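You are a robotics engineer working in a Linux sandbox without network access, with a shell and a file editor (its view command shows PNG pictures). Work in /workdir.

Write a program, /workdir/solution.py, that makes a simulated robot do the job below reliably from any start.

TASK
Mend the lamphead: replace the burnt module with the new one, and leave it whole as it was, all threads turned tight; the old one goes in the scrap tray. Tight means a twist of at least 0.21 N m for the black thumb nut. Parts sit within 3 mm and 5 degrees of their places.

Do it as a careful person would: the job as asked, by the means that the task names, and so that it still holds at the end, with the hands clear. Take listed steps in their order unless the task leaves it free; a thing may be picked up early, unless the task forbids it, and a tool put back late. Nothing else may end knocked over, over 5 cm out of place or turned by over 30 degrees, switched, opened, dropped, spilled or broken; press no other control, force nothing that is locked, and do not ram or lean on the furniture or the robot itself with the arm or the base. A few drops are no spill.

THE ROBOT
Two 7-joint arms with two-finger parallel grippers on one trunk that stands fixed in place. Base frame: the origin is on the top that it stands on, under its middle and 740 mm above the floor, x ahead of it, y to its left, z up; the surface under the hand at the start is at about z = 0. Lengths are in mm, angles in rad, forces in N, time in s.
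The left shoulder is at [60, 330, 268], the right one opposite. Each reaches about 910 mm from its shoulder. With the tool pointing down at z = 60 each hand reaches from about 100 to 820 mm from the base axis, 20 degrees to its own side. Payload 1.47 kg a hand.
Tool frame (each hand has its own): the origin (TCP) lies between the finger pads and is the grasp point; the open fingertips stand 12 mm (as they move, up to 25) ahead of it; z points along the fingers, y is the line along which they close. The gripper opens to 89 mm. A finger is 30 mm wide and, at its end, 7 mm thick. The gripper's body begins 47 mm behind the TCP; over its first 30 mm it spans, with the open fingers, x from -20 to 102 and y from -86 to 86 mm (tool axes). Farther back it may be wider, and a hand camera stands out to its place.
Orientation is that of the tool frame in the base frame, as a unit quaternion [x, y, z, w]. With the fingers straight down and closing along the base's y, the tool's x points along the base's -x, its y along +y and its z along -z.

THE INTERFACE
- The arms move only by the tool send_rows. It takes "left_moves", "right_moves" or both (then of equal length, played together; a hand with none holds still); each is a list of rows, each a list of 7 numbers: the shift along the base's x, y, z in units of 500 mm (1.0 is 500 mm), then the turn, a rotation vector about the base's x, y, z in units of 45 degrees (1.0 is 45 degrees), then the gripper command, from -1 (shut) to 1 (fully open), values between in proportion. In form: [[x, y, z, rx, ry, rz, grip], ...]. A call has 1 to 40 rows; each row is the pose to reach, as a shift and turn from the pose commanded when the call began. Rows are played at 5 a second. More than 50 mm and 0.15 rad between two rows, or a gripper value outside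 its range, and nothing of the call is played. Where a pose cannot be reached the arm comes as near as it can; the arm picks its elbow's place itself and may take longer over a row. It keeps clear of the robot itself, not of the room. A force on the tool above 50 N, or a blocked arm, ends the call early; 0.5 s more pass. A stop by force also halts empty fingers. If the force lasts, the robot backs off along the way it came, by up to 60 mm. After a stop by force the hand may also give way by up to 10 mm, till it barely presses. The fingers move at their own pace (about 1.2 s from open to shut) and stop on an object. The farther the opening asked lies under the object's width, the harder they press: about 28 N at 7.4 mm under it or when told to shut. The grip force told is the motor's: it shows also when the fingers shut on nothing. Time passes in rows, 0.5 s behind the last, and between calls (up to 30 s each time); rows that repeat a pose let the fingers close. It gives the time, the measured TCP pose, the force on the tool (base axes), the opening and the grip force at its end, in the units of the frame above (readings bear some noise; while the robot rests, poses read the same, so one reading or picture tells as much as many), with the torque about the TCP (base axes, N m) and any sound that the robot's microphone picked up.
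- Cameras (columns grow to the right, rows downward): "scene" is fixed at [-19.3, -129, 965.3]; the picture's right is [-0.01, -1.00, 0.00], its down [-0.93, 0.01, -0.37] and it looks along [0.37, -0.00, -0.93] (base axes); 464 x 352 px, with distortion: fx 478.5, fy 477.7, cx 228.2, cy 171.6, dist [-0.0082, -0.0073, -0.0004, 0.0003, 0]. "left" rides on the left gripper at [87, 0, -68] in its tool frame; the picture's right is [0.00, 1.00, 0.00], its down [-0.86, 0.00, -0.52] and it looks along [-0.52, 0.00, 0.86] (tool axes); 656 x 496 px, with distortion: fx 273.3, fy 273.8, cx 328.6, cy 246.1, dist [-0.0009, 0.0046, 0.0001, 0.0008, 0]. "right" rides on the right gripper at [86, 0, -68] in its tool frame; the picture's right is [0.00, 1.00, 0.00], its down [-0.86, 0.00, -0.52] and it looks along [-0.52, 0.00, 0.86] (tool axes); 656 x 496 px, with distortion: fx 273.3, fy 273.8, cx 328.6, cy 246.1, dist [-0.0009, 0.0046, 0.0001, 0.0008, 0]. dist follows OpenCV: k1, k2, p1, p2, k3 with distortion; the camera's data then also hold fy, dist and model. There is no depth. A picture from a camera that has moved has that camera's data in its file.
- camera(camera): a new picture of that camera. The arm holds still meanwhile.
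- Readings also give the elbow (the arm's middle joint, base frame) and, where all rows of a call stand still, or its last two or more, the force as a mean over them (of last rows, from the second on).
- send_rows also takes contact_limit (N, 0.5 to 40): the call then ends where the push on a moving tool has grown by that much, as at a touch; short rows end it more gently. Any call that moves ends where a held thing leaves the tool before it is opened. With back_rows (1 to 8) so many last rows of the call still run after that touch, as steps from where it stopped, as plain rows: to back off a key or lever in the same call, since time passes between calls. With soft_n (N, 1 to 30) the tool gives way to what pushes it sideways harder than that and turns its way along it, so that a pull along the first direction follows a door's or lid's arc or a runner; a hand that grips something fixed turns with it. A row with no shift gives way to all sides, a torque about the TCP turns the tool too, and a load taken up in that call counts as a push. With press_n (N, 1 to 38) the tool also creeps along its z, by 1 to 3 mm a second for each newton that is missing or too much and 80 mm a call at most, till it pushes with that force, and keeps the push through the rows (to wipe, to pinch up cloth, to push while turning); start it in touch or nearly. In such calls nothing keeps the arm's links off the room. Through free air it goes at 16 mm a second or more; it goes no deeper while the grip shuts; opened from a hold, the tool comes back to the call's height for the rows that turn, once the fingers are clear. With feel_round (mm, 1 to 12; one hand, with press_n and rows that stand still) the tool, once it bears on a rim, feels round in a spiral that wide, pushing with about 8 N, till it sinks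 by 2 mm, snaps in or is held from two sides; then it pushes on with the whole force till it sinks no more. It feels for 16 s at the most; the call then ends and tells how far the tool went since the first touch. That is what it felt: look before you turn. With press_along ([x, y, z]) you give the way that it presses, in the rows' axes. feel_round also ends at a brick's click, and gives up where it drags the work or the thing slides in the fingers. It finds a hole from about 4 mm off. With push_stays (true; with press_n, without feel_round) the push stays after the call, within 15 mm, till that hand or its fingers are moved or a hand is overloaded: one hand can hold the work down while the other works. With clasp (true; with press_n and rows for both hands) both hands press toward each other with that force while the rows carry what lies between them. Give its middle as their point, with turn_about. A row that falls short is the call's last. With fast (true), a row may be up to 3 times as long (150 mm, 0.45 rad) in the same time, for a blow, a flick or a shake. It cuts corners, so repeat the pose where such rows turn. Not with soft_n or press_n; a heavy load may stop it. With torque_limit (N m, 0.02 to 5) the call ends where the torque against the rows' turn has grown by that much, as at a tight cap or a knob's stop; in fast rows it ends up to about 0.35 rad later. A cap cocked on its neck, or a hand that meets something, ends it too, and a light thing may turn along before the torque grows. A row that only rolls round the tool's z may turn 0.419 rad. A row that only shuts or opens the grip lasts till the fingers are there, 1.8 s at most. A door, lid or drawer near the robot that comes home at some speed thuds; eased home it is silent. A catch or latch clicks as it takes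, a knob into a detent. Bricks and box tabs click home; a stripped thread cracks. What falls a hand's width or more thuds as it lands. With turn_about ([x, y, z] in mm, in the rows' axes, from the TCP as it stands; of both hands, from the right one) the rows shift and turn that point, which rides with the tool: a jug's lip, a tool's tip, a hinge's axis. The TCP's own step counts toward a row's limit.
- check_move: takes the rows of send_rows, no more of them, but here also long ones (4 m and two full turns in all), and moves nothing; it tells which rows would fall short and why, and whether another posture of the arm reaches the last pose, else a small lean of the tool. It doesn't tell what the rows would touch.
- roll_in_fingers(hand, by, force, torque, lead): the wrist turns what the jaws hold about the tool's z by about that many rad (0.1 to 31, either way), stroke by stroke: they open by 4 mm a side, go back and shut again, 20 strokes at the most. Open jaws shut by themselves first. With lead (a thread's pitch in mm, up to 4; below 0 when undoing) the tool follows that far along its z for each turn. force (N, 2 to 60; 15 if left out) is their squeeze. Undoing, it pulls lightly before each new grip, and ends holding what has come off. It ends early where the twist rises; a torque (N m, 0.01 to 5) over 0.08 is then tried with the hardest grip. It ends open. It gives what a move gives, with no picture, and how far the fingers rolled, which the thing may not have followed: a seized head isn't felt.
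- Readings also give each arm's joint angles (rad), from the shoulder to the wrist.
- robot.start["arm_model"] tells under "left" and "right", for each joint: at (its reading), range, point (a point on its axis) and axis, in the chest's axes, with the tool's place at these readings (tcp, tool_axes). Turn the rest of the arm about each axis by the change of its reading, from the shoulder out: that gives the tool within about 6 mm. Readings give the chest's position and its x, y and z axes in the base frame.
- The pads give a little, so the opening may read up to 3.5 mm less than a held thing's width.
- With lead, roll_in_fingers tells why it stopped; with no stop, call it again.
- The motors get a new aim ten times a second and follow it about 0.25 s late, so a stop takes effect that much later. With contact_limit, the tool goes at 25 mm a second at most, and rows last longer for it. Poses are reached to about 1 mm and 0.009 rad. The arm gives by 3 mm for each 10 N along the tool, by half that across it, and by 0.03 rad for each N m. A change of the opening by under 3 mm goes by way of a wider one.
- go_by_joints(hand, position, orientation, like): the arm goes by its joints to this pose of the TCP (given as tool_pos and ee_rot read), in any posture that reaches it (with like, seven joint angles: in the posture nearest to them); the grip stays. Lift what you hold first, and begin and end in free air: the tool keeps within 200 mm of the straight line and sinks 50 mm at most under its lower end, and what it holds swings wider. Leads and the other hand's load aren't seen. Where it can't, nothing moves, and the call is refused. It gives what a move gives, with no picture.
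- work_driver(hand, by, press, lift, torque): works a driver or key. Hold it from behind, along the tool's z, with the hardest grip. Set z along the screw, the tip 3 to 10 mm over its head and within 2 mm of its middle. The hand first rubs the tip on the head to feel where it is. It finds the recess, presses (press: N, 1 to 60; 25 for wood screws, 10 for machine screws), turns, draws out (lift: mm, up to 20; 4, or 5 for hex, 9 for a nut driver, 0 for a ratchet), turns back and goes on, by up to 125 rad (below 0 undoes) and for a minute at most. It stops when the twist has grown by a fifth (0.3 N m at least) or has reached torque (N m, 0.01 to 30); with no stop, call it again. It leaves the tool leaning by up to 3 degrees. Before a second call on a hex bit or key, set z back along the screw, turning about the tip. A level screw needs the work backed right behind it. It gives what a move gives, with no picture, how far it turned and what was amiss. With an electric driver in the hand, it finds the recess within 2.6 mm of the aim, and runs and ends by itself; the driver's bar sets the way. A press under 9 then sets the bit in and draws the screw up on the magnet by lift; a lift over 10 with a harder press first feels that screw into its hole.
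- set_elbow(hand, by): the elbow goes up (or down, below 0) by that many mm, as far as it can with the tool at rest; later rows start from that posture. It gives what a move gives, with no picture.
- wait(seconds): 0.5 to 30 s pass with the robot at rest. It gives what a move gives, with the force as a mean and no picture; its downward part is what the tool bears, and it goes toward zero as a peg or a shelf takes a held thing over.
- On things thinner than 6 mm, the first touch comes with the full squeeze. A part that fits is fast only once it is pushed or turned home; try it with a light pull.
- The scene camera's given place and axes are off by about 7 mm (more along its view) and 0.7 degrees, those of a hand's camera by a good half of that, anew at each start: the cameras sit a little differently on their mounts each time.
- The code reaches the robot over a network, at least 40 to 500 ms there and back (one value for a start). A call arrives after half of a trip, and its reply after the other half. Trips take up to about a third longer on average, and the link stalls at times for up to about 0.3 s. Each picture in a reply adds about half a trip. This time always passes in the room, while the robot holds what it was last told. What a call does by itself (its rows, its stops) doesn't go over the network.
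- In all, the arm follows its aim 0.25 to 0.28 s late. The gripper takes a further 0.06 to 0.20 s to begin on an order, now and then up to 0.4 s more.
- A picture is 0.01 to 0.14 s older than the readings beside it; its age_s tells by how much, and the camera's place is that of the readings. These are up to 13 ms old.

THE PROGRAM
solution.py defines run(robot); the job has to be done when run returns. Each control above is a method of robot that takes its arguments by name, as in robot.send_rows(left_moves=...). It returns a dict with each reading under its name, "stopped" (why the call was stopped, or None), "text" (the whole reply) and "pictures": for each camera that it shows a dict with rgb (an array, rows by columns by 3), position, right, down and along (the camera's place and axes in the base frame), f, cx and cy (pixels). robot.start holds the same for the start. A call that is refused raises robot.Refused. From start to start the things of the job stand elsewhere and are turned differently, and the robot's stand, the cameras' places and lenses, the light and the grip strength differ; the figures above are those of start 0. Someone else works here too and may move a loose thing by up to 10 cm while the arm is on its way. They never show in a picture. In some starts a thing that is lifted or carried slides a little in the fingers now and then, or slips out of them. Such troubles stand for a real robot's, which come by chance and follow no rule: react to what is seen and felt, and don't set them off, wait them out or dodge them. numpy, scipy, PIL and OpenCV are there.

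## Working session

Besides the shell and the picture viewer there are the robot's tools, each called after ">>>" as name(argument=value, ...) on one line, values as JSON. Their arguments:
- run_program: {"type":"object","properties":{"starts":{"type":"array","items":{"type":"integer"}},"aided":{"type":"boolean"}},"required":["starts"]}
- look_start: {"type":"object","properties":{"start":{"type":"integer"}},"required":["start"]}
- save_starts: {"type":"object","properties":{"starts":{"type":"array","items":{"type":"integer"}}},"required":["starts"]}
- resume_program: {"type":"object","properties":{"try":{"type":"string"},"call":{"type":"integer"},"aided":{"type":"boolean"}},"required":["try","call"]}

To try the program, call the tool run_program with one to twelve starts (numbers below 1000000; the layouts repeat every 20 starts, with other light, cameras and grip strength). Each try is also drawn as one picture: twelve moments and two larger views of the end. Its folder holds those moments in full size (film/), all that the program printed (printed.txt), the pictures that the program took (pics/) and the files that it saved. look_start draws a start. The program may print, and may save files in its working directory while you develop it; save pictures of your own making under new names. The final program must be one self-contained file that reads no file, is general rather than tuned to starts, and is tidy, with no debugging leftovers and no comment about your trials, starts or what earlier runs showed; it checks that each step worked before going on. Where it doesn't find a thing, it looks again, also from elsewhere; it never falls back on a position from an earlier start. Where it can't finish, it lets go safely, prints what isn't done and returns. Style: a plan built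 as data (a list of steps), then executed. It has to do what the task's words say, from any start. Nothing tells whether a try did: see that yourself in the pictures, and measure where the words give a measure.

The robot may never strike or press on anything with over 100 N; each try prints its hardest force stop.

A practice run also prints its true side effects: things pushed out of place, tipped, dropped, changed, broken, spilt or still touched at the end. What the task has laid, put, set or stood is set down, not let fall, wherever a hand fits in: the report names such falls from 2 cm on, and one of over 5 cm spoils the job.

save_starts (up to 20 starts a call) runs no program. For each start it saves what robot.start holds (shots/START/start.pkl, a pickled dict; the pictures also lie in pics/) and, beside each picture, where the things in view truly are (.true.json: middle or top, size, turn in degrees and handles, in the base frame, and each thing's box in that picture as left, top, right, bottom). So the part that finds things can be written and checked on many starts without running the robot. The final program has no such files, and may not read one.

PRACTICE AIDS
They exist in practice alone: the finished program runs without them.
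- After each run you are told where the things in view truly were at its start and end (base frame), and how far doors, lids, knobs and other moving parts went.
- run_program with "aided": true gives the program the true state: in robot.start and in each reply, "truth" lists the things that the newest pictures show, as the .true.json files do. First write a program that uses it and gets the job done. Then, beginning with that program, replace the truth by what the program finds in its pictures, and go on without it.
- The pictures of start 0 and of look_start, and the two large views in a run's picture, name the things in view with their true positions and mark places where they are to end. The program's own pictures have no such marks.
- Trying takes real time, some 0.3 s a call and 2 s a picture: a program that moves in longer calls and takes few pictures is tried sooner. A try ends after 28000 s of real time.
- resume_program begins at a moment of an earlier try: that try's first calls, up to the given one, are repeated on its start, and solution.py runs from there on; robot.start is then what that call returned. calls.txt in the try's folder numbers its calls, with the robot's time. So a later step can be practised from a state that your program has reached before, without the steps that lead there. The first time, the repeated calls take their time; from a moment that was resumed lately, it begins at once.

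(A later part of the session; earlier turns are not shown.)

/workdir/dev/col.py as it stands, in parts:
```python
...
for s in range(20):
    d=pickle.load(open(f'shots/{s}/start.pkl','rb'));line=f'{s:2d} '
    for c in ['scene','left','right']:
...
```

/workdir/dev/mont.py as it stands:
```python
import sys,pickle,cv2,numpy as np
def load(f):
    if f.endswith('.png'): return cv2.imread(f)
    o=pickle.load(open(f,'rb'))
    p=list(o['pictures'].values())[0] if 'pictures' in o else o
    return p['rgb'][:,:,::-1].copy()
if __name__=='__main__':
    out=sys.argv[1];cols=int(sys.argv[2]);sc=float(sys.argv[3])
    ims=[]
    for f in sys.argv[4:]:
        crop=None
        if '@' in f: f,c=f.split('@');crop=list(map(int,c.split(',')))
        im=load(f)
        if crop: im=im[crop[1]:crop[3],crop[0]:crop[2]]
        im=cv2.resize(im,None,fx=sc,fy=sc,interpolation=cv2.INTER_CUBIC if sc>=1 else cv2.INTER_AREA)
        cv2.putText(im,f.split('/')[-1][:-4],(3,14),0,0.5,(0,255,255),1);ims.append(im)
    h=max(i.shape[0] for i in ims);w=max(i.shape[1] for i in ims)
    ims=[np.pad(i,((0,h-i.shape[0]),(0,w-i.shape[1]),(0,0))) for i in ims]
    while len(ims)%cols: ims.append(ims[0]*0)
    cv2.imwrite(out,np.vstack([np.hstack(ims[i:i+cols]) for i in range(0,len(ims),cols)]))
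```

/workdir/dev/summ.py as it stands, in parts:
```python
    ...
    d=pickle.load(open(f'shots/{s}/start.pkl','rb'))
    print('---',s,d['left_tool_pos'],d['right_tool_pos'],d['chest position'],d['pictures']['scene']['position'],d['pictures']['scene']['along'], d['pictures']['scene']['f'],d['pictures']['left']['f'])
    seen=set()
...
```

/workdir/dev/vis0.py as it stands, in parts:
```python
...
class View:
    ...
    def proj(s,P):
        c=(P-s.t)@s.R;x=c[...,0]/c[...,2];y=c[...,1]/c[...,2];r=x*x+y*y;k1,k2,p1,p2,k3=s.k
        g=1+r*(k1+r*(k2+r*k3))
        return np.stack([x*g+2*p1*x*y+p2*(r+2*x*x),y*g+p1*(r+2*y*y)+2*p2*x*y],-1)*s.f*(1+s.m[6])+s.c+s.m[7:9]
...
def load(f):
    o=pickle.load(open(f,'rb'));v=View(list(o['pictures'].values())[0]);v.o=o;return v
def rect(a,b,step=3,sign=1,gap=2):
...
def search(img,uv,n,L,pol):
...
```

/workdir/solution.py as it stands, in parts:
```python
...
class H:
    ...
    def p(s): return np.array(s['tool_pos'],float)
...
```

View /workdir/dev/m.png

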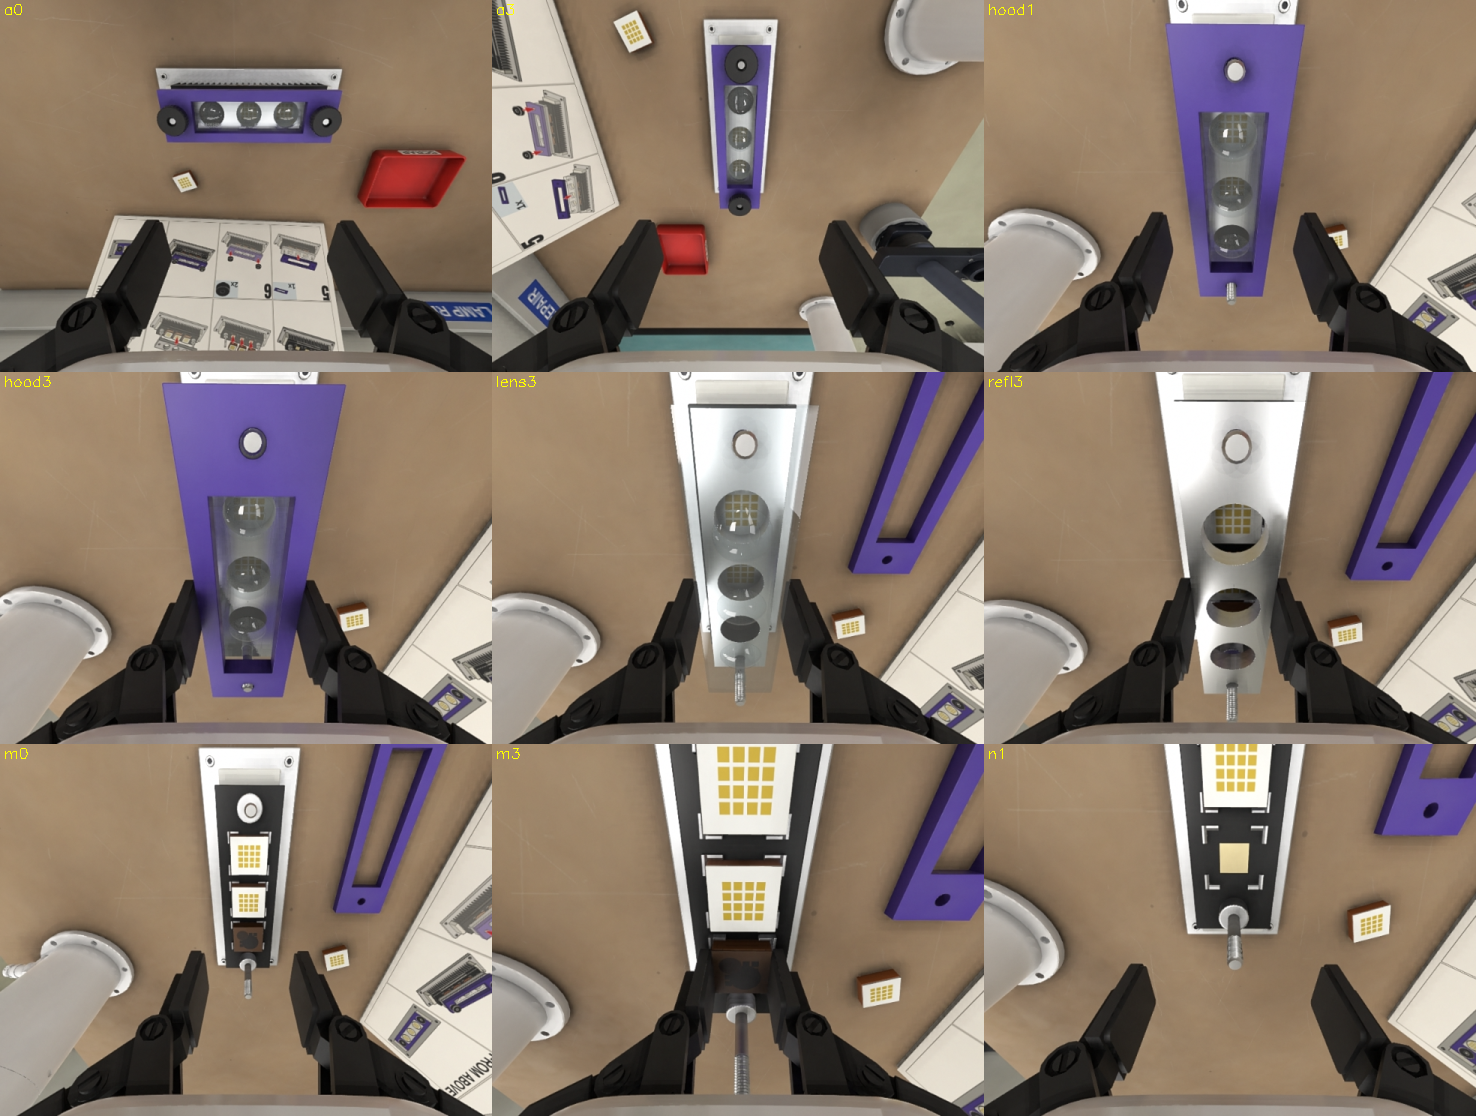

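```bash
cd /workdir; R=runs/010_start0; python3 dev/mont.py dev/m.png 4 0.7 $R/refl0_0.pkl $R/refl1.pkl $R/refl2.pkl $R/refl3.pkl $R/lens0_0.pkl $R/lens1.pkl $R/lens2.pkl $R/lens3.pkl $R/hood0_0.pkl $R/hood1.pkl $R/hood2.pkl $R/hood3.pkl runs/011_start0/nut0_0_0.pkl runs/011_start0/nut0_1.pkl runs/011_start0/nut0_2.pkl runs/011_start0/nut0_3.pkl
```

```text
(no output)
```

View /workdir/dev/m.png

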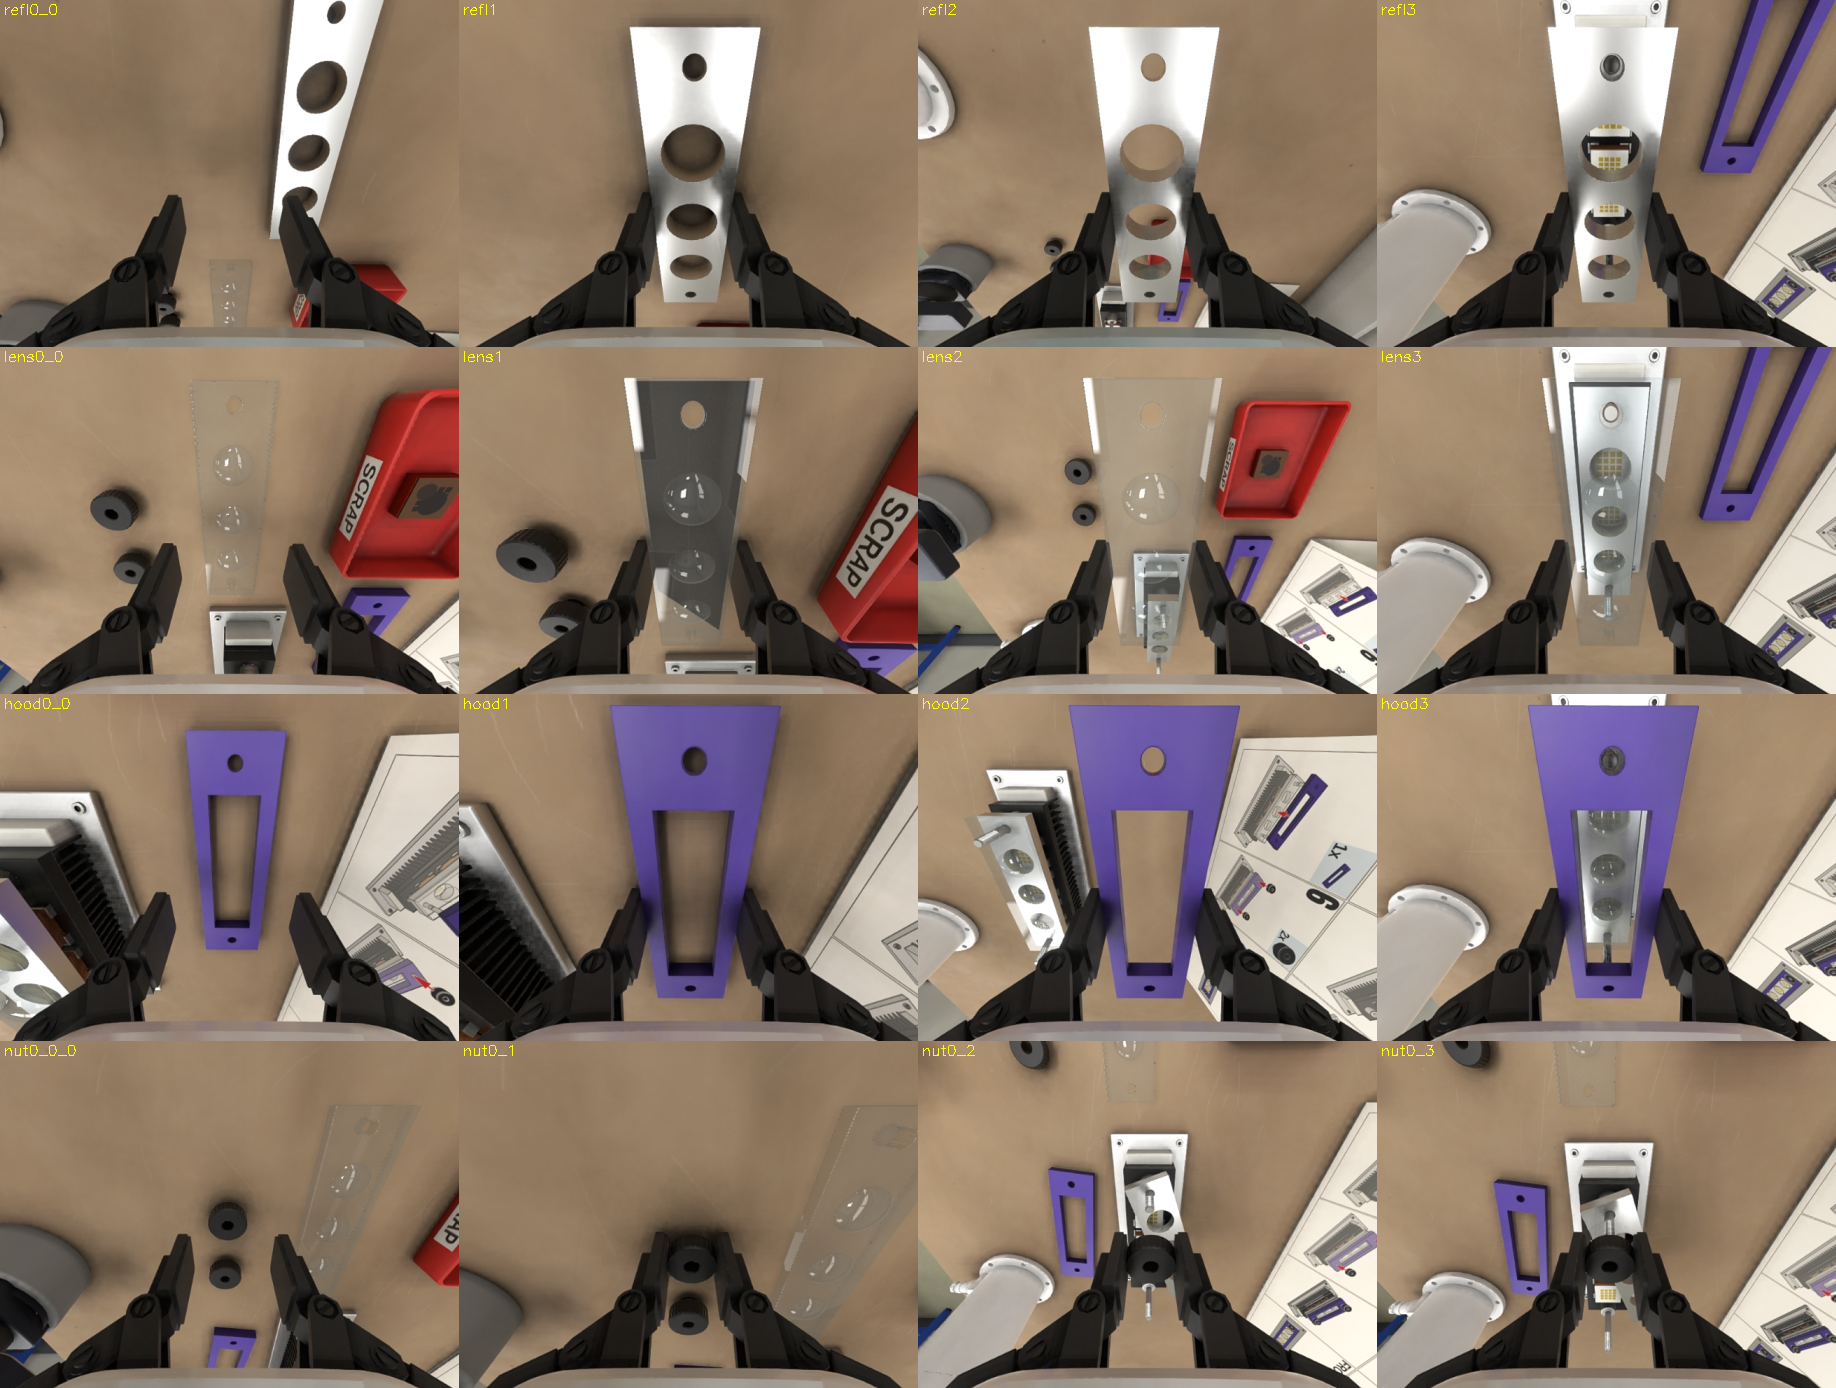

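```bash
cd /workdir; cat > dev/ortho.py <<'E'
import sys;sys.path.insert(0,'dev')
from vis0 import *
ims=[]
for s in [1,5,6,7,9,12,15,18]:
    d=pickle.load(open(f'shots/{s}/start.pkl','rb'))
    for c in ['scene','right']:
        v=View(d['pictures'][c])
        xs=np.arange(1000,-400,-5.);ys=np.arange(1000,-1200,-5.)
        Y,X=np.meshgrid(ys,xs);P=np.stack([X,Y,X*0],-1);uv=v.proj(P).astype(np.float32)
        cam=(P-v.t)@v.R;bad=(cam[...,2]<10)|(np.hypot(cam[...,0],cam[...,1])>1.7*cam[...,2]);uv[bad]=-5
        im=cv2.remap(v.rgb,uv[...,0],uv[...,1],cv2.INTER_LINEAR).astype(np.uint8)[:,:,::-1].copy()
        for y in (-1000,-800,-600,0,600): cv2.line(im,(int((1000-y)/5),0),(int((1000-y)/5),279),(0,255,255),1)
        for x in (0,750): cv2.line(im,(0,int((1000-x)/5)),(439,int((1000-x)/5)),(0,255,255),1)
        cv2.putText(im,f'{s} {c}',(3,14),0,.5,(255,255,255));ims.append(im)
cv2.imwrite('dev/m.png',np.vstack([np.hstack(ims[i:i+4]) for i in range(0,16,4)]))
for s in range(20):
    d=pickle.load(open(f'shots/{s}/start.pkl','rb'));print(s,d['left_tool_pos'],d['left_joint angles'],d['right_tool_pos'],d['right_joint angles'])
print({k:(v if k!='rgb' else v.shape) for k,v in d['pictures']['right'].items()}); print(d.keys()); print(d['right_ee_rot'])
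E
python3 dev/ortho.py
```

```text
0 [462.5, -14.7, 346.7] [0.534, 0.19, 0.201, 1.471, -0.038, 1.484, -2.407] [414.3, -490.2, 307.7] [-1.15, -0.384, 0.607, 2.117, 0.222, 1.349, 2.515]
1 [384.6, 72.6, 326.3] [0.813, -0.223, -0.127, 1.991, -0.03, 1.372, -2.447] [353.0, -169.7, 386.0] [1.127, -0.531, -0.436, 2.023, -0.216, 1.607, -2.405]
2 [355.9, 295.9, 330.7] [0.986, -0.791, -0.571, 2.274, -0.394, 1.571, -2.58] [390.1, -33.0, 286.6] [0.672, -0.115, 0.058, 1.998, 0.007, 1.258, -2.416]
3 [398.0, 236.0, 299.3] [1.201, -0.62, -0.712, 2.238, -0.394, 1.412, -2.489] [375.8, -110.9, 335.4] [0.946, -0.335, -0.283, 2.056, -0.093, 1.408, -2.447]
4 [389.7, -39.8, 303.8] [0.771, 0.054, 0.073, 1.759, -0.005, 1.328, -2.295] [339.4, -358.5, 384.0] [-0.895, -0.764, 0.464, 2.138, 0.318, 1.705, 2.637]
5 [388.0, -52.4, 291.2] [0.684, 0.087, 0.185, 1.758, -0.016, 1.299, -2.267] [349.6, -395.7, 356.7] [-0.911, -0.705, 0.447, 2.203, 0.284, 1.592, 2.587]
6 [385.4, -69.6, 327.5] [0.691, 0.129, 0.213, 1.604, -0.028, 1.412, -2.234] [376.6, -547.4, 340.7] [-0.925, -0.333, 0.267, 2.04, 0.087, 1.424, 2.457]
7 [381.4, 88.0, 373.5] [0.653, -0.246, -0.007, 1.881, -0.002, 1.506, -2.494] [333.6, -205.3, 386.7] [1.114, -0.661, -0.433, 2.094, -0.262, 1.66, -2.402]
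8 [462.1, -23.1, 316.3] [0.553, 0.199, 0.192, 1.546, -0.038, 1.4, -2.395] [381.3, -344.9, 359.3] [1.29, -0.941, -0.757, 2.098, -0.604, 1.784, -2.506]
9 [462.1, -24.0, 326.3] [0.564, 0.204, 0.182, 1.511, -0.037, 1.431, -2.395] [462.2, -477.6, 338.6] [-1.155, -0.234, 0.709, 1.906, 0.154, 1.415, 2.655]
10 [388.5, 48.0, 305.1] [0.567, -0.157, 0.131, 1.988, 0.021, 1.309, -2.45] [400.6, -231.6, 319.8] [1.335, -0.663, -0.768, 2.164, -0.443, 1.497, -2.423]
11 [372.8, 119.6, 311.3] [0.681, -0.347, -0.075, 2.149, -0.026, 1.339, -2.524] [396.6, -238.4, 291.5] [1.323, -0.703, -0.792, 2.257, -0.485, 1.438, -2.409]
12 [316.5, 49.4, 388.4] [0.728, -0.311, 0.082, 1.895, 0.024, 1.555, -2.335] [432.5, -277.0, 345.3] [1.538, -0.789, -0.922, 2.004, -0.604, 1.663, -2.417]
13 [507.8, -1.0, 292.8] [0.337, 0.29, 0.361, 1.508, -0.103, 1.363, -2.436] [387.7, -414.2, 322.5] [-0.963, -0.579, 0.534, 2.213, 0.284, 1.447, 2.601]
14 [391.4, -4.4, 387.2] [0.63, -0.003, 0.161, 1.588, 0.0, 1.557, -2.351] [449.4, -394.7, 324.0] [-1.072, -0.415, 0.742, 2.051, 0.279, 1.41, 2.721]
15 [382.5, 83.4, 339.9] [0.766, -0.248, -0.098, 1.977, -0.024, 1.41, -2.466] [382.9, -338.0, 284.4] [1.26, -1.0, -0.846, 2.313, -0.684, 1.618, -2.468]
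16 [360.9, 152.2, 374.7] [1.061, -0.466, -0.391, 2.025, -0.171, 1.552, -2.429] [356.6, -161.9, 360.8] [1.119, -0.52, -0.44, 2.091, -0.213, 1.531, -2.402]
17 [316.1, -53.4, 393.9] [0.977, -0.035, 0.005, 1.602, 0.0, 1.573, -2.159] [386.1, -511.4, 349.1] [-1.11, -0.408, 0.476, 2.044, 0.185, 1.468, 2.456]
18 [426.6, 179.9, 297.9] [0.684, -0.29, -0.258, 2.128, -0.077, 1.297, -2.684] [403.5, -226.9, 313.9] [1.346, -0.649, -0.782, 2.171, -0.443, 1.473, -2.419]
19 [383.9, -77.5, 336.9] [0.703, 0.15, 0.216, 1.55, -0.033, 1.445, -2.218] [363.8, -557.9, 297.4] [-0.843, -0.342, 0.171, 2.18, 0.059, 1.3, 2.443]
{'position': array([ 277.2, -557.8,  365.8]), 'right': array([-0.0011,  1.    ,  0.0011]), 'down': array([8.554e-01, 3.000e-04, 5.179e-01]), 'along': array([ 0.5179,  0.0015, -0.8554]), 'f': 273.3, 'cx': 328.6, 'cy': 246.1, 'fy': 273.8, 'dist': array([-0.0009,  0.0046,  0.0001,  0.0008,  0.    ]), 'model': 'radial', 'age_s': 0.03, 'rgb': (496, 656, 3)}
dict_keys(['stopped', 'text', 'time_s', 'left_tool_pos', 'left_ee_rot', 'left_ft_force', 'left_wrist_torque', 'left_opening', 'left_grip_force', 'left_joint angles', 'left_elbow', 'right_tool_pos', 'right_ee_rot', 'right_ft_force', 'right_wrist_torque', 'right_opening', 'right_grip_force', 'right_joint angles', 'right_elbow', 'chest position', 'chest axes', 'pictures', 'arm_model'])
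[0.0, 1.0, 0.0, 0.0]
```

View /workdir/dev/m.png

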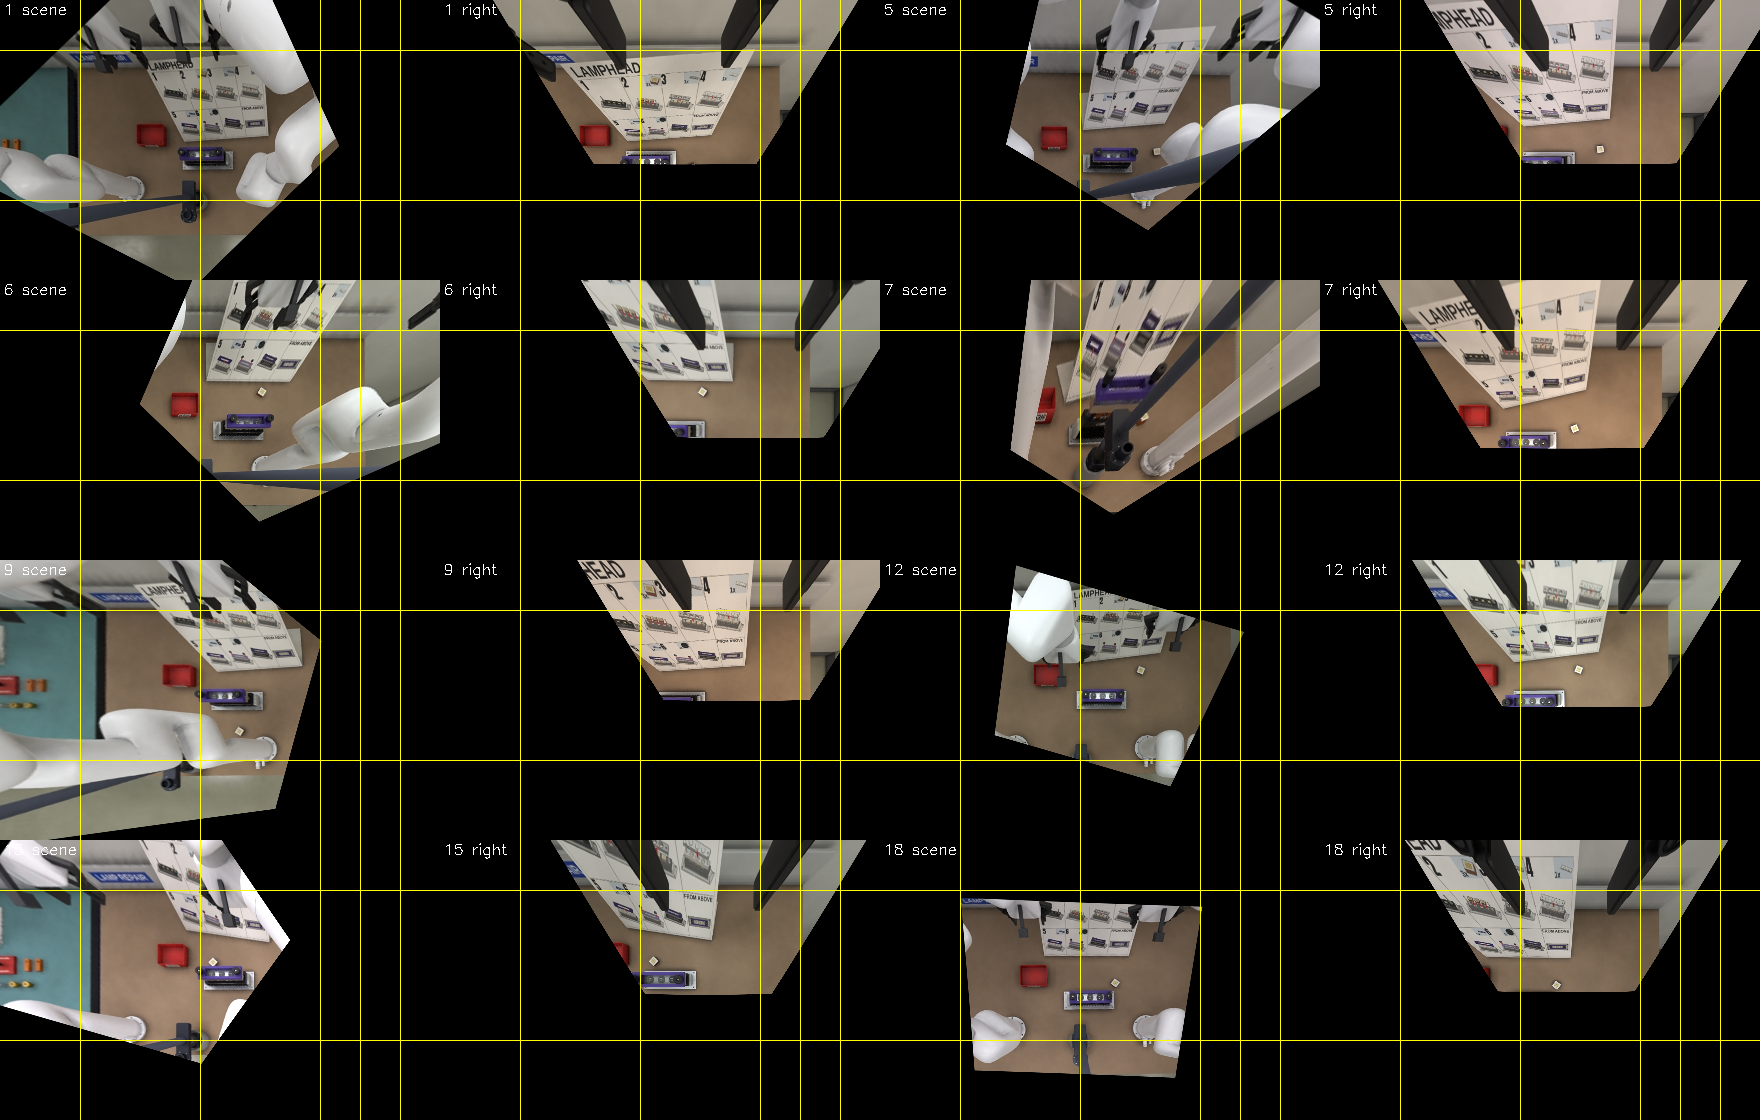

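```bash
cd /workdir; cat > dev/core0.py <<'E'
import cv2
import numpy as np
from scipy import ndimage
from scipy.optimize import least_squares
from scipy.spatial.transform import Rotation
PI = np.pi
def wrap(angle, period=2 * PI):
    return (angle + period / 2) % period - period / 2
def twist(vector):
    pose = np.eye(4)
    pose[:3, 3] = vector[:3]
    pose[:3, :3] = Rotation.from_rotvec(vector[3:6]).as_matrix()
    return pose
def frame(x=0.0, y=0.0, z=0.0, yaw=0.0):
    return twist([x, y, z, 0, 0, yaw])
def yaw_of(pose):
    return np.arctan2(pose[1, 0] - pose[0, 1], pose[0, 0] + pose[1, 1])
def gap(start, goal):
    turn = Rotation.from_matrix(goal[:3, :3] @ start[:3, :3].T).as_rotvec()
    return np.r_[goal[:3, 3] - start[:3, 3], turn]
def shifted(pose, step):
    moved = twist(step)
    moved[:3, :3] = moved[:3, :3] @ pose[:3, :3]
    moved[:3, 3] += pose[:3, 3]
    return moved
class Trouble(Exception): pass
class Arm:
    def __init__(self, robot, name):
        self.robot, self.name, self.reply = robot, name, robot.start
        self.side = 1 if name == "left" else -1
        self.shoulder = np.array([60.0, 330.0 * self.side])
        self.grip = 1.0
    def read(self, key):
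        return np.array(self.reply[f"{self.name}_{key}"], float)
    @property
    def pose(self):
        pose = frame(*self.read("tool_pos"))
        pose[:3, :3] = Rotation.from_quat(self.read("ee_rot")).as_matrix() * [-1, 1, -1]
        return pose
    def bearing(self, xy):
        return np.arctan2(xy[1] - self.shoulder[1], xy[0] - self.shoulder[0])
    def winding(self, pose):
        return wrap(self.bearing(pose[:2, 3]) - yaw_of(pose) + PI)
    def route(self, goal, count=16):
        here = self.pose
        joint = -self.side * self.read("joint angles")[6]
        wound = joint + wrap(self.winding(here) - joint)
        turn = wrap(self.bearing(goal[:2, 3]) - self.bearing(here[:2, 3])) + wound - self.winding(goal)
        return [frame(*(here[:3,3]+(goal[:3,3]-here[:3,3])*f), yaw_of(here)+turn*f) for f in np.linspace(0,1,count+1)[1:]]
    def move(self, *waypoints, step=40.0, **limits):
        poses = [self.pose]
        for goal in waypoints:
            start = poses[-1]
            way = gap(start, goal)
            count = int(max(np.linalg.norm(way[:3]) / step, np.linalg.norm(way[3:]) / 0.14)) + 1
            poses += [shifted(start, way * (i + 1) / count) for i in range(count)]
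        poses.append(poses[-1])
        for first in range(0, len(poses) - 1, 20):
            rows = [[*(gap(poses[first], pose) / np.repeat([500, PI / 4], 3)).tolist(), self.grip] for pose in poses[first + 1:first + 21]]
            self.reply = self.robot.send_rows(**{f"{self.name}_moves": rows}, **limits)
            if self.reply["stopped"]:
                return self.reply["stopped"]
        miss = gap(self.pose, poses[-1])
        if np.linalg.norm(miss[:3]) > 8 or np.linalg.norm(miss[3:]) > 0.08:
            print('SHORT',self.reply['text'])
E
cat dev/core0.py > solution.py; cat >> solution.py <<'E'
import pickle,time
def run(robot):
    t0=time.time()
    arms=[Arm(robot,n) for n in ('left','right')]
    out=[]
    def pic(a,cam=None):
        o=robot.camera(camera=cam or a.name);o['reading']={k:v for k,v in a.reply.items() if k!='pictures'};o['cam']=cam or a.name;out.append(o)
        print(a.name,a.reply['time_s'],a.read('tool_pos'),a.read('joint angles').round(2),a.read('elbow'))
    for a in arms:
        s=a.side
        a.move(shifted(a.pose,[0,0,380-a.pose[2,3],0,0,0]),*[frame(*p[:2,3],380,yaw_of(p)) for p in a.route(frame(330,600*s,380,-s*PI/2))]);pic(a)
    pic(a,'scene')
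    for a in arms:
        s=a.side
        for x,y,yaw in [(350,330,-PI/2),(350,100,PI),(300,50,PI/2)]:
            a.move(*a.route(frame(x,y*s,380,yaw*s)));pic(a)
        a.move(*a.route(frame(330,600*s,380,-s*PI/2)))
    pickle.dump(out,open('survey.pkl','wb'))
    m=[t for t in out[2]['truth']+out[-1]['truth']+out[-2]['truth'] if t['name']=='module' and t['centre'][2]<20][0]
    for a in arms:
        for k in range(4):
            g=frame(*m['centre'][:2],28,np.radians(m['yaw'])+k*PI/2)
            if abs(a.winding(g))>1.7: continue
            mid=a.route(frame(*g[:2,3],380,yaw_of(g)),4)
            rows=[[*(gap(a.pose,p)/np.repeat([500,PI/4],3)).tolist(),1] for p in mid+[g]]
            try:
                r=robot.check_move(**{a.name+'_moves':rows});print(a.name,m['centre'],round(a.winding(g),2),{k:v for k,v in r.items() if k!='truth'})
            except robot.Refused as e: print('refused',e)
    print('real',time.time()-t0,time.time())
E
```

```text
(no output)
```

>>> run_program(starts=[1,5,9], aided=true)

```text
start 1: the program ran to its end; ended at 65 s after 29 calls; force stops 0; side effects: none; picture: runs/012_start1/film.png
truly, at the start (base frame, mm): module middle [200.0, -6.0, 51.0], turned -90.0 degrees; module middle [200.0, -50.0, 51.0], turned -90.0 degrees; module middle [162.0, -257.0, 6.0], turned 21.0 degrees; reflector block middle [200.0, -50.0, 64.0], turned -90.0 degrees; lens plate middle [200.0, -50.0, 77.0], turned -90.0 degrees; lamp hood middle [200.0, -50.0, 84.0], turned -90.0 degrees; black thumb nut middle [200.0, 30.0, 99.0], turned -90.0 degrees; black thumb nut middle [200.0, -130.0, 99.0], turned -90.0 degrees; burnt module middle [200.0, -94.0, 51.0], turned -90.0 degrees; scrap top [320.0, 220.0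, 4.0], turned -90.0 degrees; lamphead leaflet middle [404.0, -137.0, 133.0], turned -86.0 degrees; scrap tray middle [320.0, 220.0, 15.0], turned -90.0 degrees
truly, at the end (base frame, mm): module middle [200.0, -6.0, 51.0], turned -90.0 degrees; module middle [200.0, -50.0, 51.0], turned -90.0 degrees; module middle [162.0, -257.0, 6.0], turned 21.0 degrees; reflector block middle [200.0, -50.0, 64.0], turned -90.0 degrees; lens plate middle [200.0, -50.0, 77.0], turned -90.0 degrees; lamp hood middle [200.0, -50.0, 84.0], turned -90.0 degrees; black thumb nut middle [200.0, 30.0, 99.0], turned -90.0 degrees; black thumb nut middle [200.0, -130.0, 99.0], turned -90.0 degrees; burnt module middle [200.0, -94.0, 51.0], turned -90.0 degrees; scrap top [320.0, 220.0, 4.0], turned -90.0 degrees
4] [-0.33 -0.34 -0.36  1.92 -0.11  1.54  0.9 ] [   7.7 -330.9  559.3]
left 28.2 [349.5 330.4 379.3] [-0.33 -0.64  0.22  2.15  0.12  1.61  1.42] [-63.2 274.3 535.8]
left 32.4 [350.3 100.1 380.8] [ 0.15 -0.38  0.4   1.95  0.15  1.56  0.52] [ -9.2 321.9 556.5]
left 36.5 [300.2  48.6 380.1] [ 0.48 -0.37  0.3   1.95  0.11  1.54 -0.82] [4.000e-01 3.442e+02 5.598e+02]
right 48.5 [ 351.6 -329.9  382.6] [-0.17 -0.61  0.12  2.13  0.06  1.61  1.5 ] [ -61.2 -304.1  538.3]
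right 52.6 [349.1 -99.5 378.3] [ 0.3  -0.37  0.29  1.96  0.1   1.54  0.57] [-5.000e-01 -3.318e+02  5.582e+02]
right 56.8 [299.1 -50.2 380.2] [ 0.61 -0.37  0.2   1.96  0.07  1.54 -0.78] [   7.1 -352.7  561.3]
left [162.0, -257.0, 6.0] 1.38 {'stopped': None, 'text': "left hand would fall short: row 3, 4, 5 (row 3: the arm would meet the robot's body; short by 73.0 mm and 1.745 rad; no clear posture reaches the last pose from here; it does with the tool turned by [-0.471, 0.209, 0.0] rad about the base axes)", 'left hand would fall short': "row 3, 4, 5 (row 3: the arm would meet the robot's body; short by 73.0 mm and 1.745 rad; no clear posture reaches the last pose from here; it does with the tool turned by [-0.471, 0.209, 0.0] rad about the base axes)", 'pictures': {}}
left [162.0, -257.0, 6.0] -0.19 {'stopped': None, 'text': 'left hand would fall short: row 4, 5 (row 4: the arm would meet the other arm; short by 52.0 mm and 0.157 rad; no clear posture reaches the last pose from here)', 'left hand would fall short': 'row 4, 5 (row 4: the arm would meet the other arm; short by 52.0 mm and 0.157 rad; no clear posture reaches the last pose from here)', 'pictures': {}}
right [162.0, -257.0, 6.0] 0.25 {'stopped': None, 'text': "right hand would fall short: row 5 (row 5: the arm would meet the robot's body; short by 112.0 mm and 0.0 rad; another posture of the arm reaches the last pose)", 'right hand would fall short': "row 5 (row 5: the arm would meet the robot's body; short by 112.0 mm and 0.0 rad; another posture of the arm reaches the last pose)", 'pictures': {}}
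right [162.0, -257.0, 6.0] -1.32 {'stopped': None, 'text': "right hand would fall short: row 5 (row 5: the arm would meet the robot's body; short by 273.0 mm and 0.0 rad; no clear posture reaches the last pose from here)", 'right hand would fall short': "row 5 (row 5: the arm would meet the robot's body; short by 273.0 mm and 0.0 rad; no clear posture reaches the last pose from here)", 'pictures': {}}
real 46.374346017837524 1797967926.5650814

start 5: the program ran to its end; ended at 60 s after 28 calls; force stops 0; side effects: none; picture: runs/012_start5/film.png
truly, at the start (base frame, mm): module middle [200.0, -106.0, 51.0], turned -90.0 degrees; module middle [200.0, -150.0, 51.0], turned -90.0 degrees; module middle [260.0, -400.0, 6.0], turned 8.0 degrees; reflector block middle [200.0, -150.0, 64.0], turned -90.0 degrees; lens plate middle [200.0, -150.0, 77.0], turned -90.0 degrees; lamp hood middle [200.0, -150.0, 84.0], turned -90.0 degrees; black thumb nut middle [200.0, -70.0, 99.0], turned -90.0 degrees; black thumb nut middle [200.0, -230.0, 99.0], turned -90.0 degrees; burnt module middle [200.0, -194.0, 51.0], turned -90.0 degrees; scrap top [320.0, 120.0, 4.0], turned -90.0 degrees; lamphead leaflet middle [485.0, -228.0, 133.0], turned -85.0 degrees; scrap tray middle [320.0, 120.0, 15.0], turned -90.0 degrees
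truly, at the end (base frame, mm): module middle [200.0, -106.0, 51.0], turned -90.0 degrees; module middle [200.0, -150.0, 51.0], turned -90.0 degrees; module middle [260.0, -400.0, 6.0], turned 8.0 degrees; reflector block middle [200.0, -150.0, 64.0], turned -90.0 degrees; lens plate middle [200.0, -150.0, 77.0], turned -90.0 degrees; lamp hood middle [200.0, -150.0, 84.0], turned -90.0 degrees; black thumb nut middle [200.0, -70.0, 99.0], turned -90.0 degrees; black thumb nut middle [200.0, -230.0, 99.0], turned -90.0 degrees; burnt module middle [200.0, -194.0, 51.0], turned -90.0 degrees; scrap top [320.0, 120.0, 4.0], turned -90.0 degrees; strap clamp middle [279.0, 795.0, 5.0], turned 0.0 degrees
.38 -0.63  0.25  2.14  0.14  1.61  1.4 ] [-62.4 268.7 533.9]
left 25.9 [350.3 101.4 379.4] [ 0.11 -0.4   0.43  1.95  0.16  1.55  0.5 ] [-11.9 313.8 553.7]
left 30.2 [298.3  50.2 381.7] [ 0.45 -0.38  0.32  1.95  0.12  1.56 -0.82] [ -4.  342.  559.2]
right 42.4 [ 348.8 -329.8  380.6] [-0.54 -0.66  0.34  2.14  0.2   1.65  1.32] [ -51.5 -239.8  531.2]
right 46.7 [350.7 -99.6 378.9] [-0.04 -0.42  0.54  1.95  0.21  1.56  0.46] [ -15.1 -303.3  553.5]
right 51.0 [300.1 -51.4 380.2] [ 0.31 -0.4   0.42  1.96  0.16  1.56 -0.87] [ -12.1 -329.6  555.2]
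left [260.0, -400.0, 6.0] 1.7 {'stopped': None, 'text': 'left hand would fall short: row 3, 4, 5 (row 3: joint 7 at its end (1 is at the shoulder); short by 74.0 mm and 1.518 rad; no clear posture reaches the last pose from here; it does with the tool turned by [-0.524, -0.07, 0.0] rad about the base axes)', 'left hand would fall short': 'row 3, 4, 5 (row 3: joint 7 at its end (1 is at the shoulder); short by 74.0 mm and 1.518 rad; no clear posture reaches the last pose from here; it does with the tool turned by [-0.524, -0.07, 0.0] rad about the base axes)', 'pictures': {}}
left [260.0, -400.0, 6.0] 0.13 {'stopped': None, 'text': 'left hand would fall short: row 4, 5 (row 4: the arm is stretched; short by 152.0 mm and 0.454 rad; no clear posture reaches the last pose from here; it does with the tool turned by [-0.524, -0.07, 0.0] rad about the base axes)', 'left hand would fall short': 'row 4, 5 (row 4: the arm is stretched; short by 152.0 mm and 0.454 rad; no clear posture reaches the last pose from here; it does with the tool turned by [-0.524, -0.07, 0.0] rad about the base axes)', 'pictures': {}}
left [260.0, -400.0, 6.0] -1.44 {'stopped': None, 'text': 'left hand would fall short: row 4, 5 (row 4: the arm is stretched; short by 152.0 mm and 0.209 rad; no clear posture reaches the last pose from here; it does with the tool turned by [-0.524, -0.07, 0.0] rad about the base axes)', 'left hand would fall short': 'row 4, 5 (row 4: the arm is stretched; short by 152.0 mm and 0.209 rad; no clear posture reaches the last pose from here; it does with the tool turned by [-0.524, -0.07, 0.0] rad about the base axes)', 'pictures': {}}
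right [260.0, -400.0, 6.0] 1.09 {'stopped': None, 'text': 'every row is in reach', 'every row is in reach': '', 'pictures': {}}
right [260.0, -400.0, 6.0] -0.48 {'stopped': None, 'text': 'every row is in reach', 'every row is in reach': '', 'pictures': {}}
real 43.43863344192505 1797967923.55758

start 9: the program ran to its end; ended at 71 s after 28 calls; force stops 0; side effects: none; picture: runs/012_start9/film.png
truly, at the start (base frame, mm): module middle [300.0, -156.0, 51.0], turned -90.0 degrees; module middle [300.0, -200.0, 51.0], turned -90.0 degrees; module middle [149.0, -214.0, 6.0], turned -124.0 degrees; reflector block middle [300.0, -200.0, 64.0], turned -90.0 degrees; lens plate middle [300.0, -200.0, 77.0], turned -90.0 degrees; lamp hood middle [300.0, -200.0, 84.0], turned -90.0 degrees; black thumb nut middle [300.0, -120.0, 99.0], turned -90.0 degrees; black thumb nut middle [300.0, -280.0, 99.0], turned -90.0 degrees; burnt module middle [300.0, -244.0, 51.0], turned -90.0 degrees; scrap top [420.0, 70.0, 4.0], turned -90.0 degrees; lamphead leaflet middle [556.0, -304.0, 133.0], turned -86.0 degrees; scrap tray middle [420.0, 70.0, 15.0], turned -90.0 degrees
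truly, at the end (base frame, mm): module middle [300.0, -156.0, 51.0], turned -90.0 degrees; module middle [300.0, -200.0, 51.0], turned -90.0 degrees; module middle [149.0, -214.0, 6.0], turned -124.0 degrees; reflector block middle [300.0, -200.0, 64.0], turned -90.0 degrees; lens plate middle [300.0, -200.0, 77.0], turned -90.0 degrees; lamp hood middle [300.0, -200.0, 84.0], turned -90.0 degrees; black thumb nut middle [300.0, -120.0, 99.0], turned -90.0 degrees; black thumb nut middle [300.0, -280.0, 99.0], turned -90.0 degrees; scrap top [420.0, 70.0, 4.0], turned -90.0 degrees; strap clamp middle [379.0, 745.0, 5.0], turned 0.0 degrees; brass thumb nut middle [280.0, 790.0, 9.0], turned -90.0 degrees; strap clamp middle [379.0, 800.0, 5.0], turned 0.0 degrees
m here; it does with the tool turned by [-0.506, -0.105, 0.0] rad about the base axes)", 'left hand would fall short': "row 4, 5 (row 4: the arm would meet the robot's body; short by 69.0 mm and 1.798 rad; no clear posture reaches the last pose from here; it does with the tool turned by [-0.506, -0.105, 0.0] rad about the base axes)", 'pictures': {}}
left [149.0, -214.0, 6.0] -0.82 {'stopped': None, 'text': 'left hand would fall short: row 4, 5 (row 4: the arm would meet the other arm; short by 56.0 mm and 0.14 rad; no clear posture reaches the last pose from here; it does with the tool turned by [-0.262, -0.052, 0.0] rad about the base axes)', 'left hand would fall short': 'row 4, 5 (row 4: the arm would meet the other arm; short by 56.0 mm and 0.14 rad; no clear posture reaches the last pose from here; it does with the tool turned by [-0.262, -0.052, 0.0] rad about the base axes)', 'pictures': {}}
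right [149.0, -214.0, 6.0] -0.06 {'stopped': None, 'text': 'right hand would fall short: row 5 (row 5: joint 2, 4 at its end (1 is at the shoulder); short by 63.0 mm and 0.0 rad; another posture of the arm reaches the last pose)', 'right hand would fall short': 'row 5 (row 5: joint 2, 4 at its end (1 is at the shoulder); short by 63.0 mm and 0.0 rad; another posture of the arm reaches the last pose)', 'pictures': {}}
right [149.0, -214.0, 6.0] -1.63 {'stopped': None, 'text': "right hand would fall short: row 4, 5 (row 4: the arm would meet the robot's body; short by 4.0 mm and 0.14 rad; no clear posture reaches the last pose from here; it does with the tool turned by [-0.209, 0.14, 0.0] rad about the base axes)", 'right hand would fall short': "row 4, 5 (row 4: the arm would meet the robot's body; short by 4.0 mm and 0.14 rad; no clear posture reaches the last pose from here; it does with the tool turned by [-0.209, 0.14, 0.0] rad about the base axes)", 'pictures': {}}
right [149.0, -214.0, 6.0] 1.51 {'stopped': None, 'text': "right hand would fall short: row 5 (row 5: the arm would meet the robot's body; short by 196.0 mm and 0.0 rad; no clear posture reaches the last pose from here; it does with the tool turned by [-0.262, -0.052, 0.0] rad about the base axes)", 'right hand would fall short': "row 5 (row 5: the arm would meet the robot's body; short by 196.0 mm and 0.0 rad; no clear posture reaches the last pose from here; it does with the tool turned by [-0.262, -0.052, 0.0] rad about the base axes)", 'pictures': {}}
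real 48.69889497756958 1797967928.826681
```

```bash
cd /workdir; cat dev/core0.py > solution.py; cat >> solution.py <<'E'
import pickle,time,re
def run(robot):
    t0=time.time()
    arms=[Arm(robot,n) for n in ('left','right')]
    out=[]
    def pic(a,cam=None):
        o=robot.camera(camera=cam or a.name);o['reading']={k:v for k,v in a.reply.items() if k!='pictures'};o['cam']=cam or a.name;out.append(o)
    for a in arms:
        s=a.side
        a.move(shifted(a.pose,[0,0,380-a.pose[2,3],0,0,0]),*[frame(*p[:2,3],380,yaw_of(p)) for p in a.route(frame(330,600*s,380,-s*PI/2))]);pic(a)
    pic(a,'scene')
    for a in arms:
        s=a.side
        for x,y,yaw in [(350,330,-PI/2),(350,100,PI),(300,50,PI/2)]:
            a.move(*a.route(frame(x,y*s,380,yaw*s)));pic(a)
        a.move(*a.route(frame(330,600*s,380,-s*PI/2)))
    pickle.dump(out,open('survey.pkl','wb'))
    T=[t for o in out for t in o['truth']]
    m=[t for t in T if t['name']=='module' and t['centre'][2]<20][0]
    L=[t for t in T if t['name']=='lamp hood'][0]['centre']
    if np.hypot(m['centre'][0]-60,m['centre'][1]+330)>225 and np.hypot(L[0]-60,L[1]+250)>220: print('easy');return
    def chk(a,g,lean=0):
        top=frame(*g[:2,3],g[2,3]+70,yaw_of(g));l=twist([0,0,0,0,lean,0])
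        rows=[[*(gap(a.pose,p)/np.repeat([500,PI/4],3)).tolist(),0.5] for p in a.route(top,4)[:3]+[top@l,g@l]]
        t=robot.check_move(**{a.name+'_moves':rows})['text']
        if 'every row' in t: return 'OK'
        r=re.search(r"row (\d): (.*?); short by ([\d.]+) mm and ([\d.]+)",t)
        return f"r{r[1]}{'oth' if 'other arm' in r[2] else 'body' if 'body' in r[2] else 'jnt'}{float(r[3]):.0f}"
    def test(a):
        a.move(*a.route(frame(380,-50 if a.side>0 else -200,380,PI+a.bearing([380,-50 if a.side>0 else -200]))))
        n=[L[0],L[1]-80]
        print(' ',a.name,'nut',[chk(a,frame(*n,116,a.bearing(n)+PI-w)) for w in (-2,-1,0,1,2)],'nest',[(round(a.winding(frame(L[0],L[1]-44,74,y)),1),chk(a,frame(L[0],L[1]-44,74,y))) for y in (-PI/2,PI/2)])
        for k in range(4):
            g=frame(*m['centre'][:2],28,np.radians(m['yaw'])+k*PI/2)
            if abs(a.winding(g))<2.6: print('     w',round(a.winding(g),1),[chk(a,g,l) for l in (-.5,-.25,0,.25,.5)])
    l,r=arms
    print('lamp',L,'module',m['centre'])
    test(r)
    for park in [(330,-600,380),(370,-720,380),(300,-560,600)]:
        r.move(*r.route(frame(*park,PI/2)));print('park',park,r.read('joint angles').round(2),r.read('elbow').round())
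        test(l)
    print('real',time.time()-t0)
E
```

```text
(no output)
```

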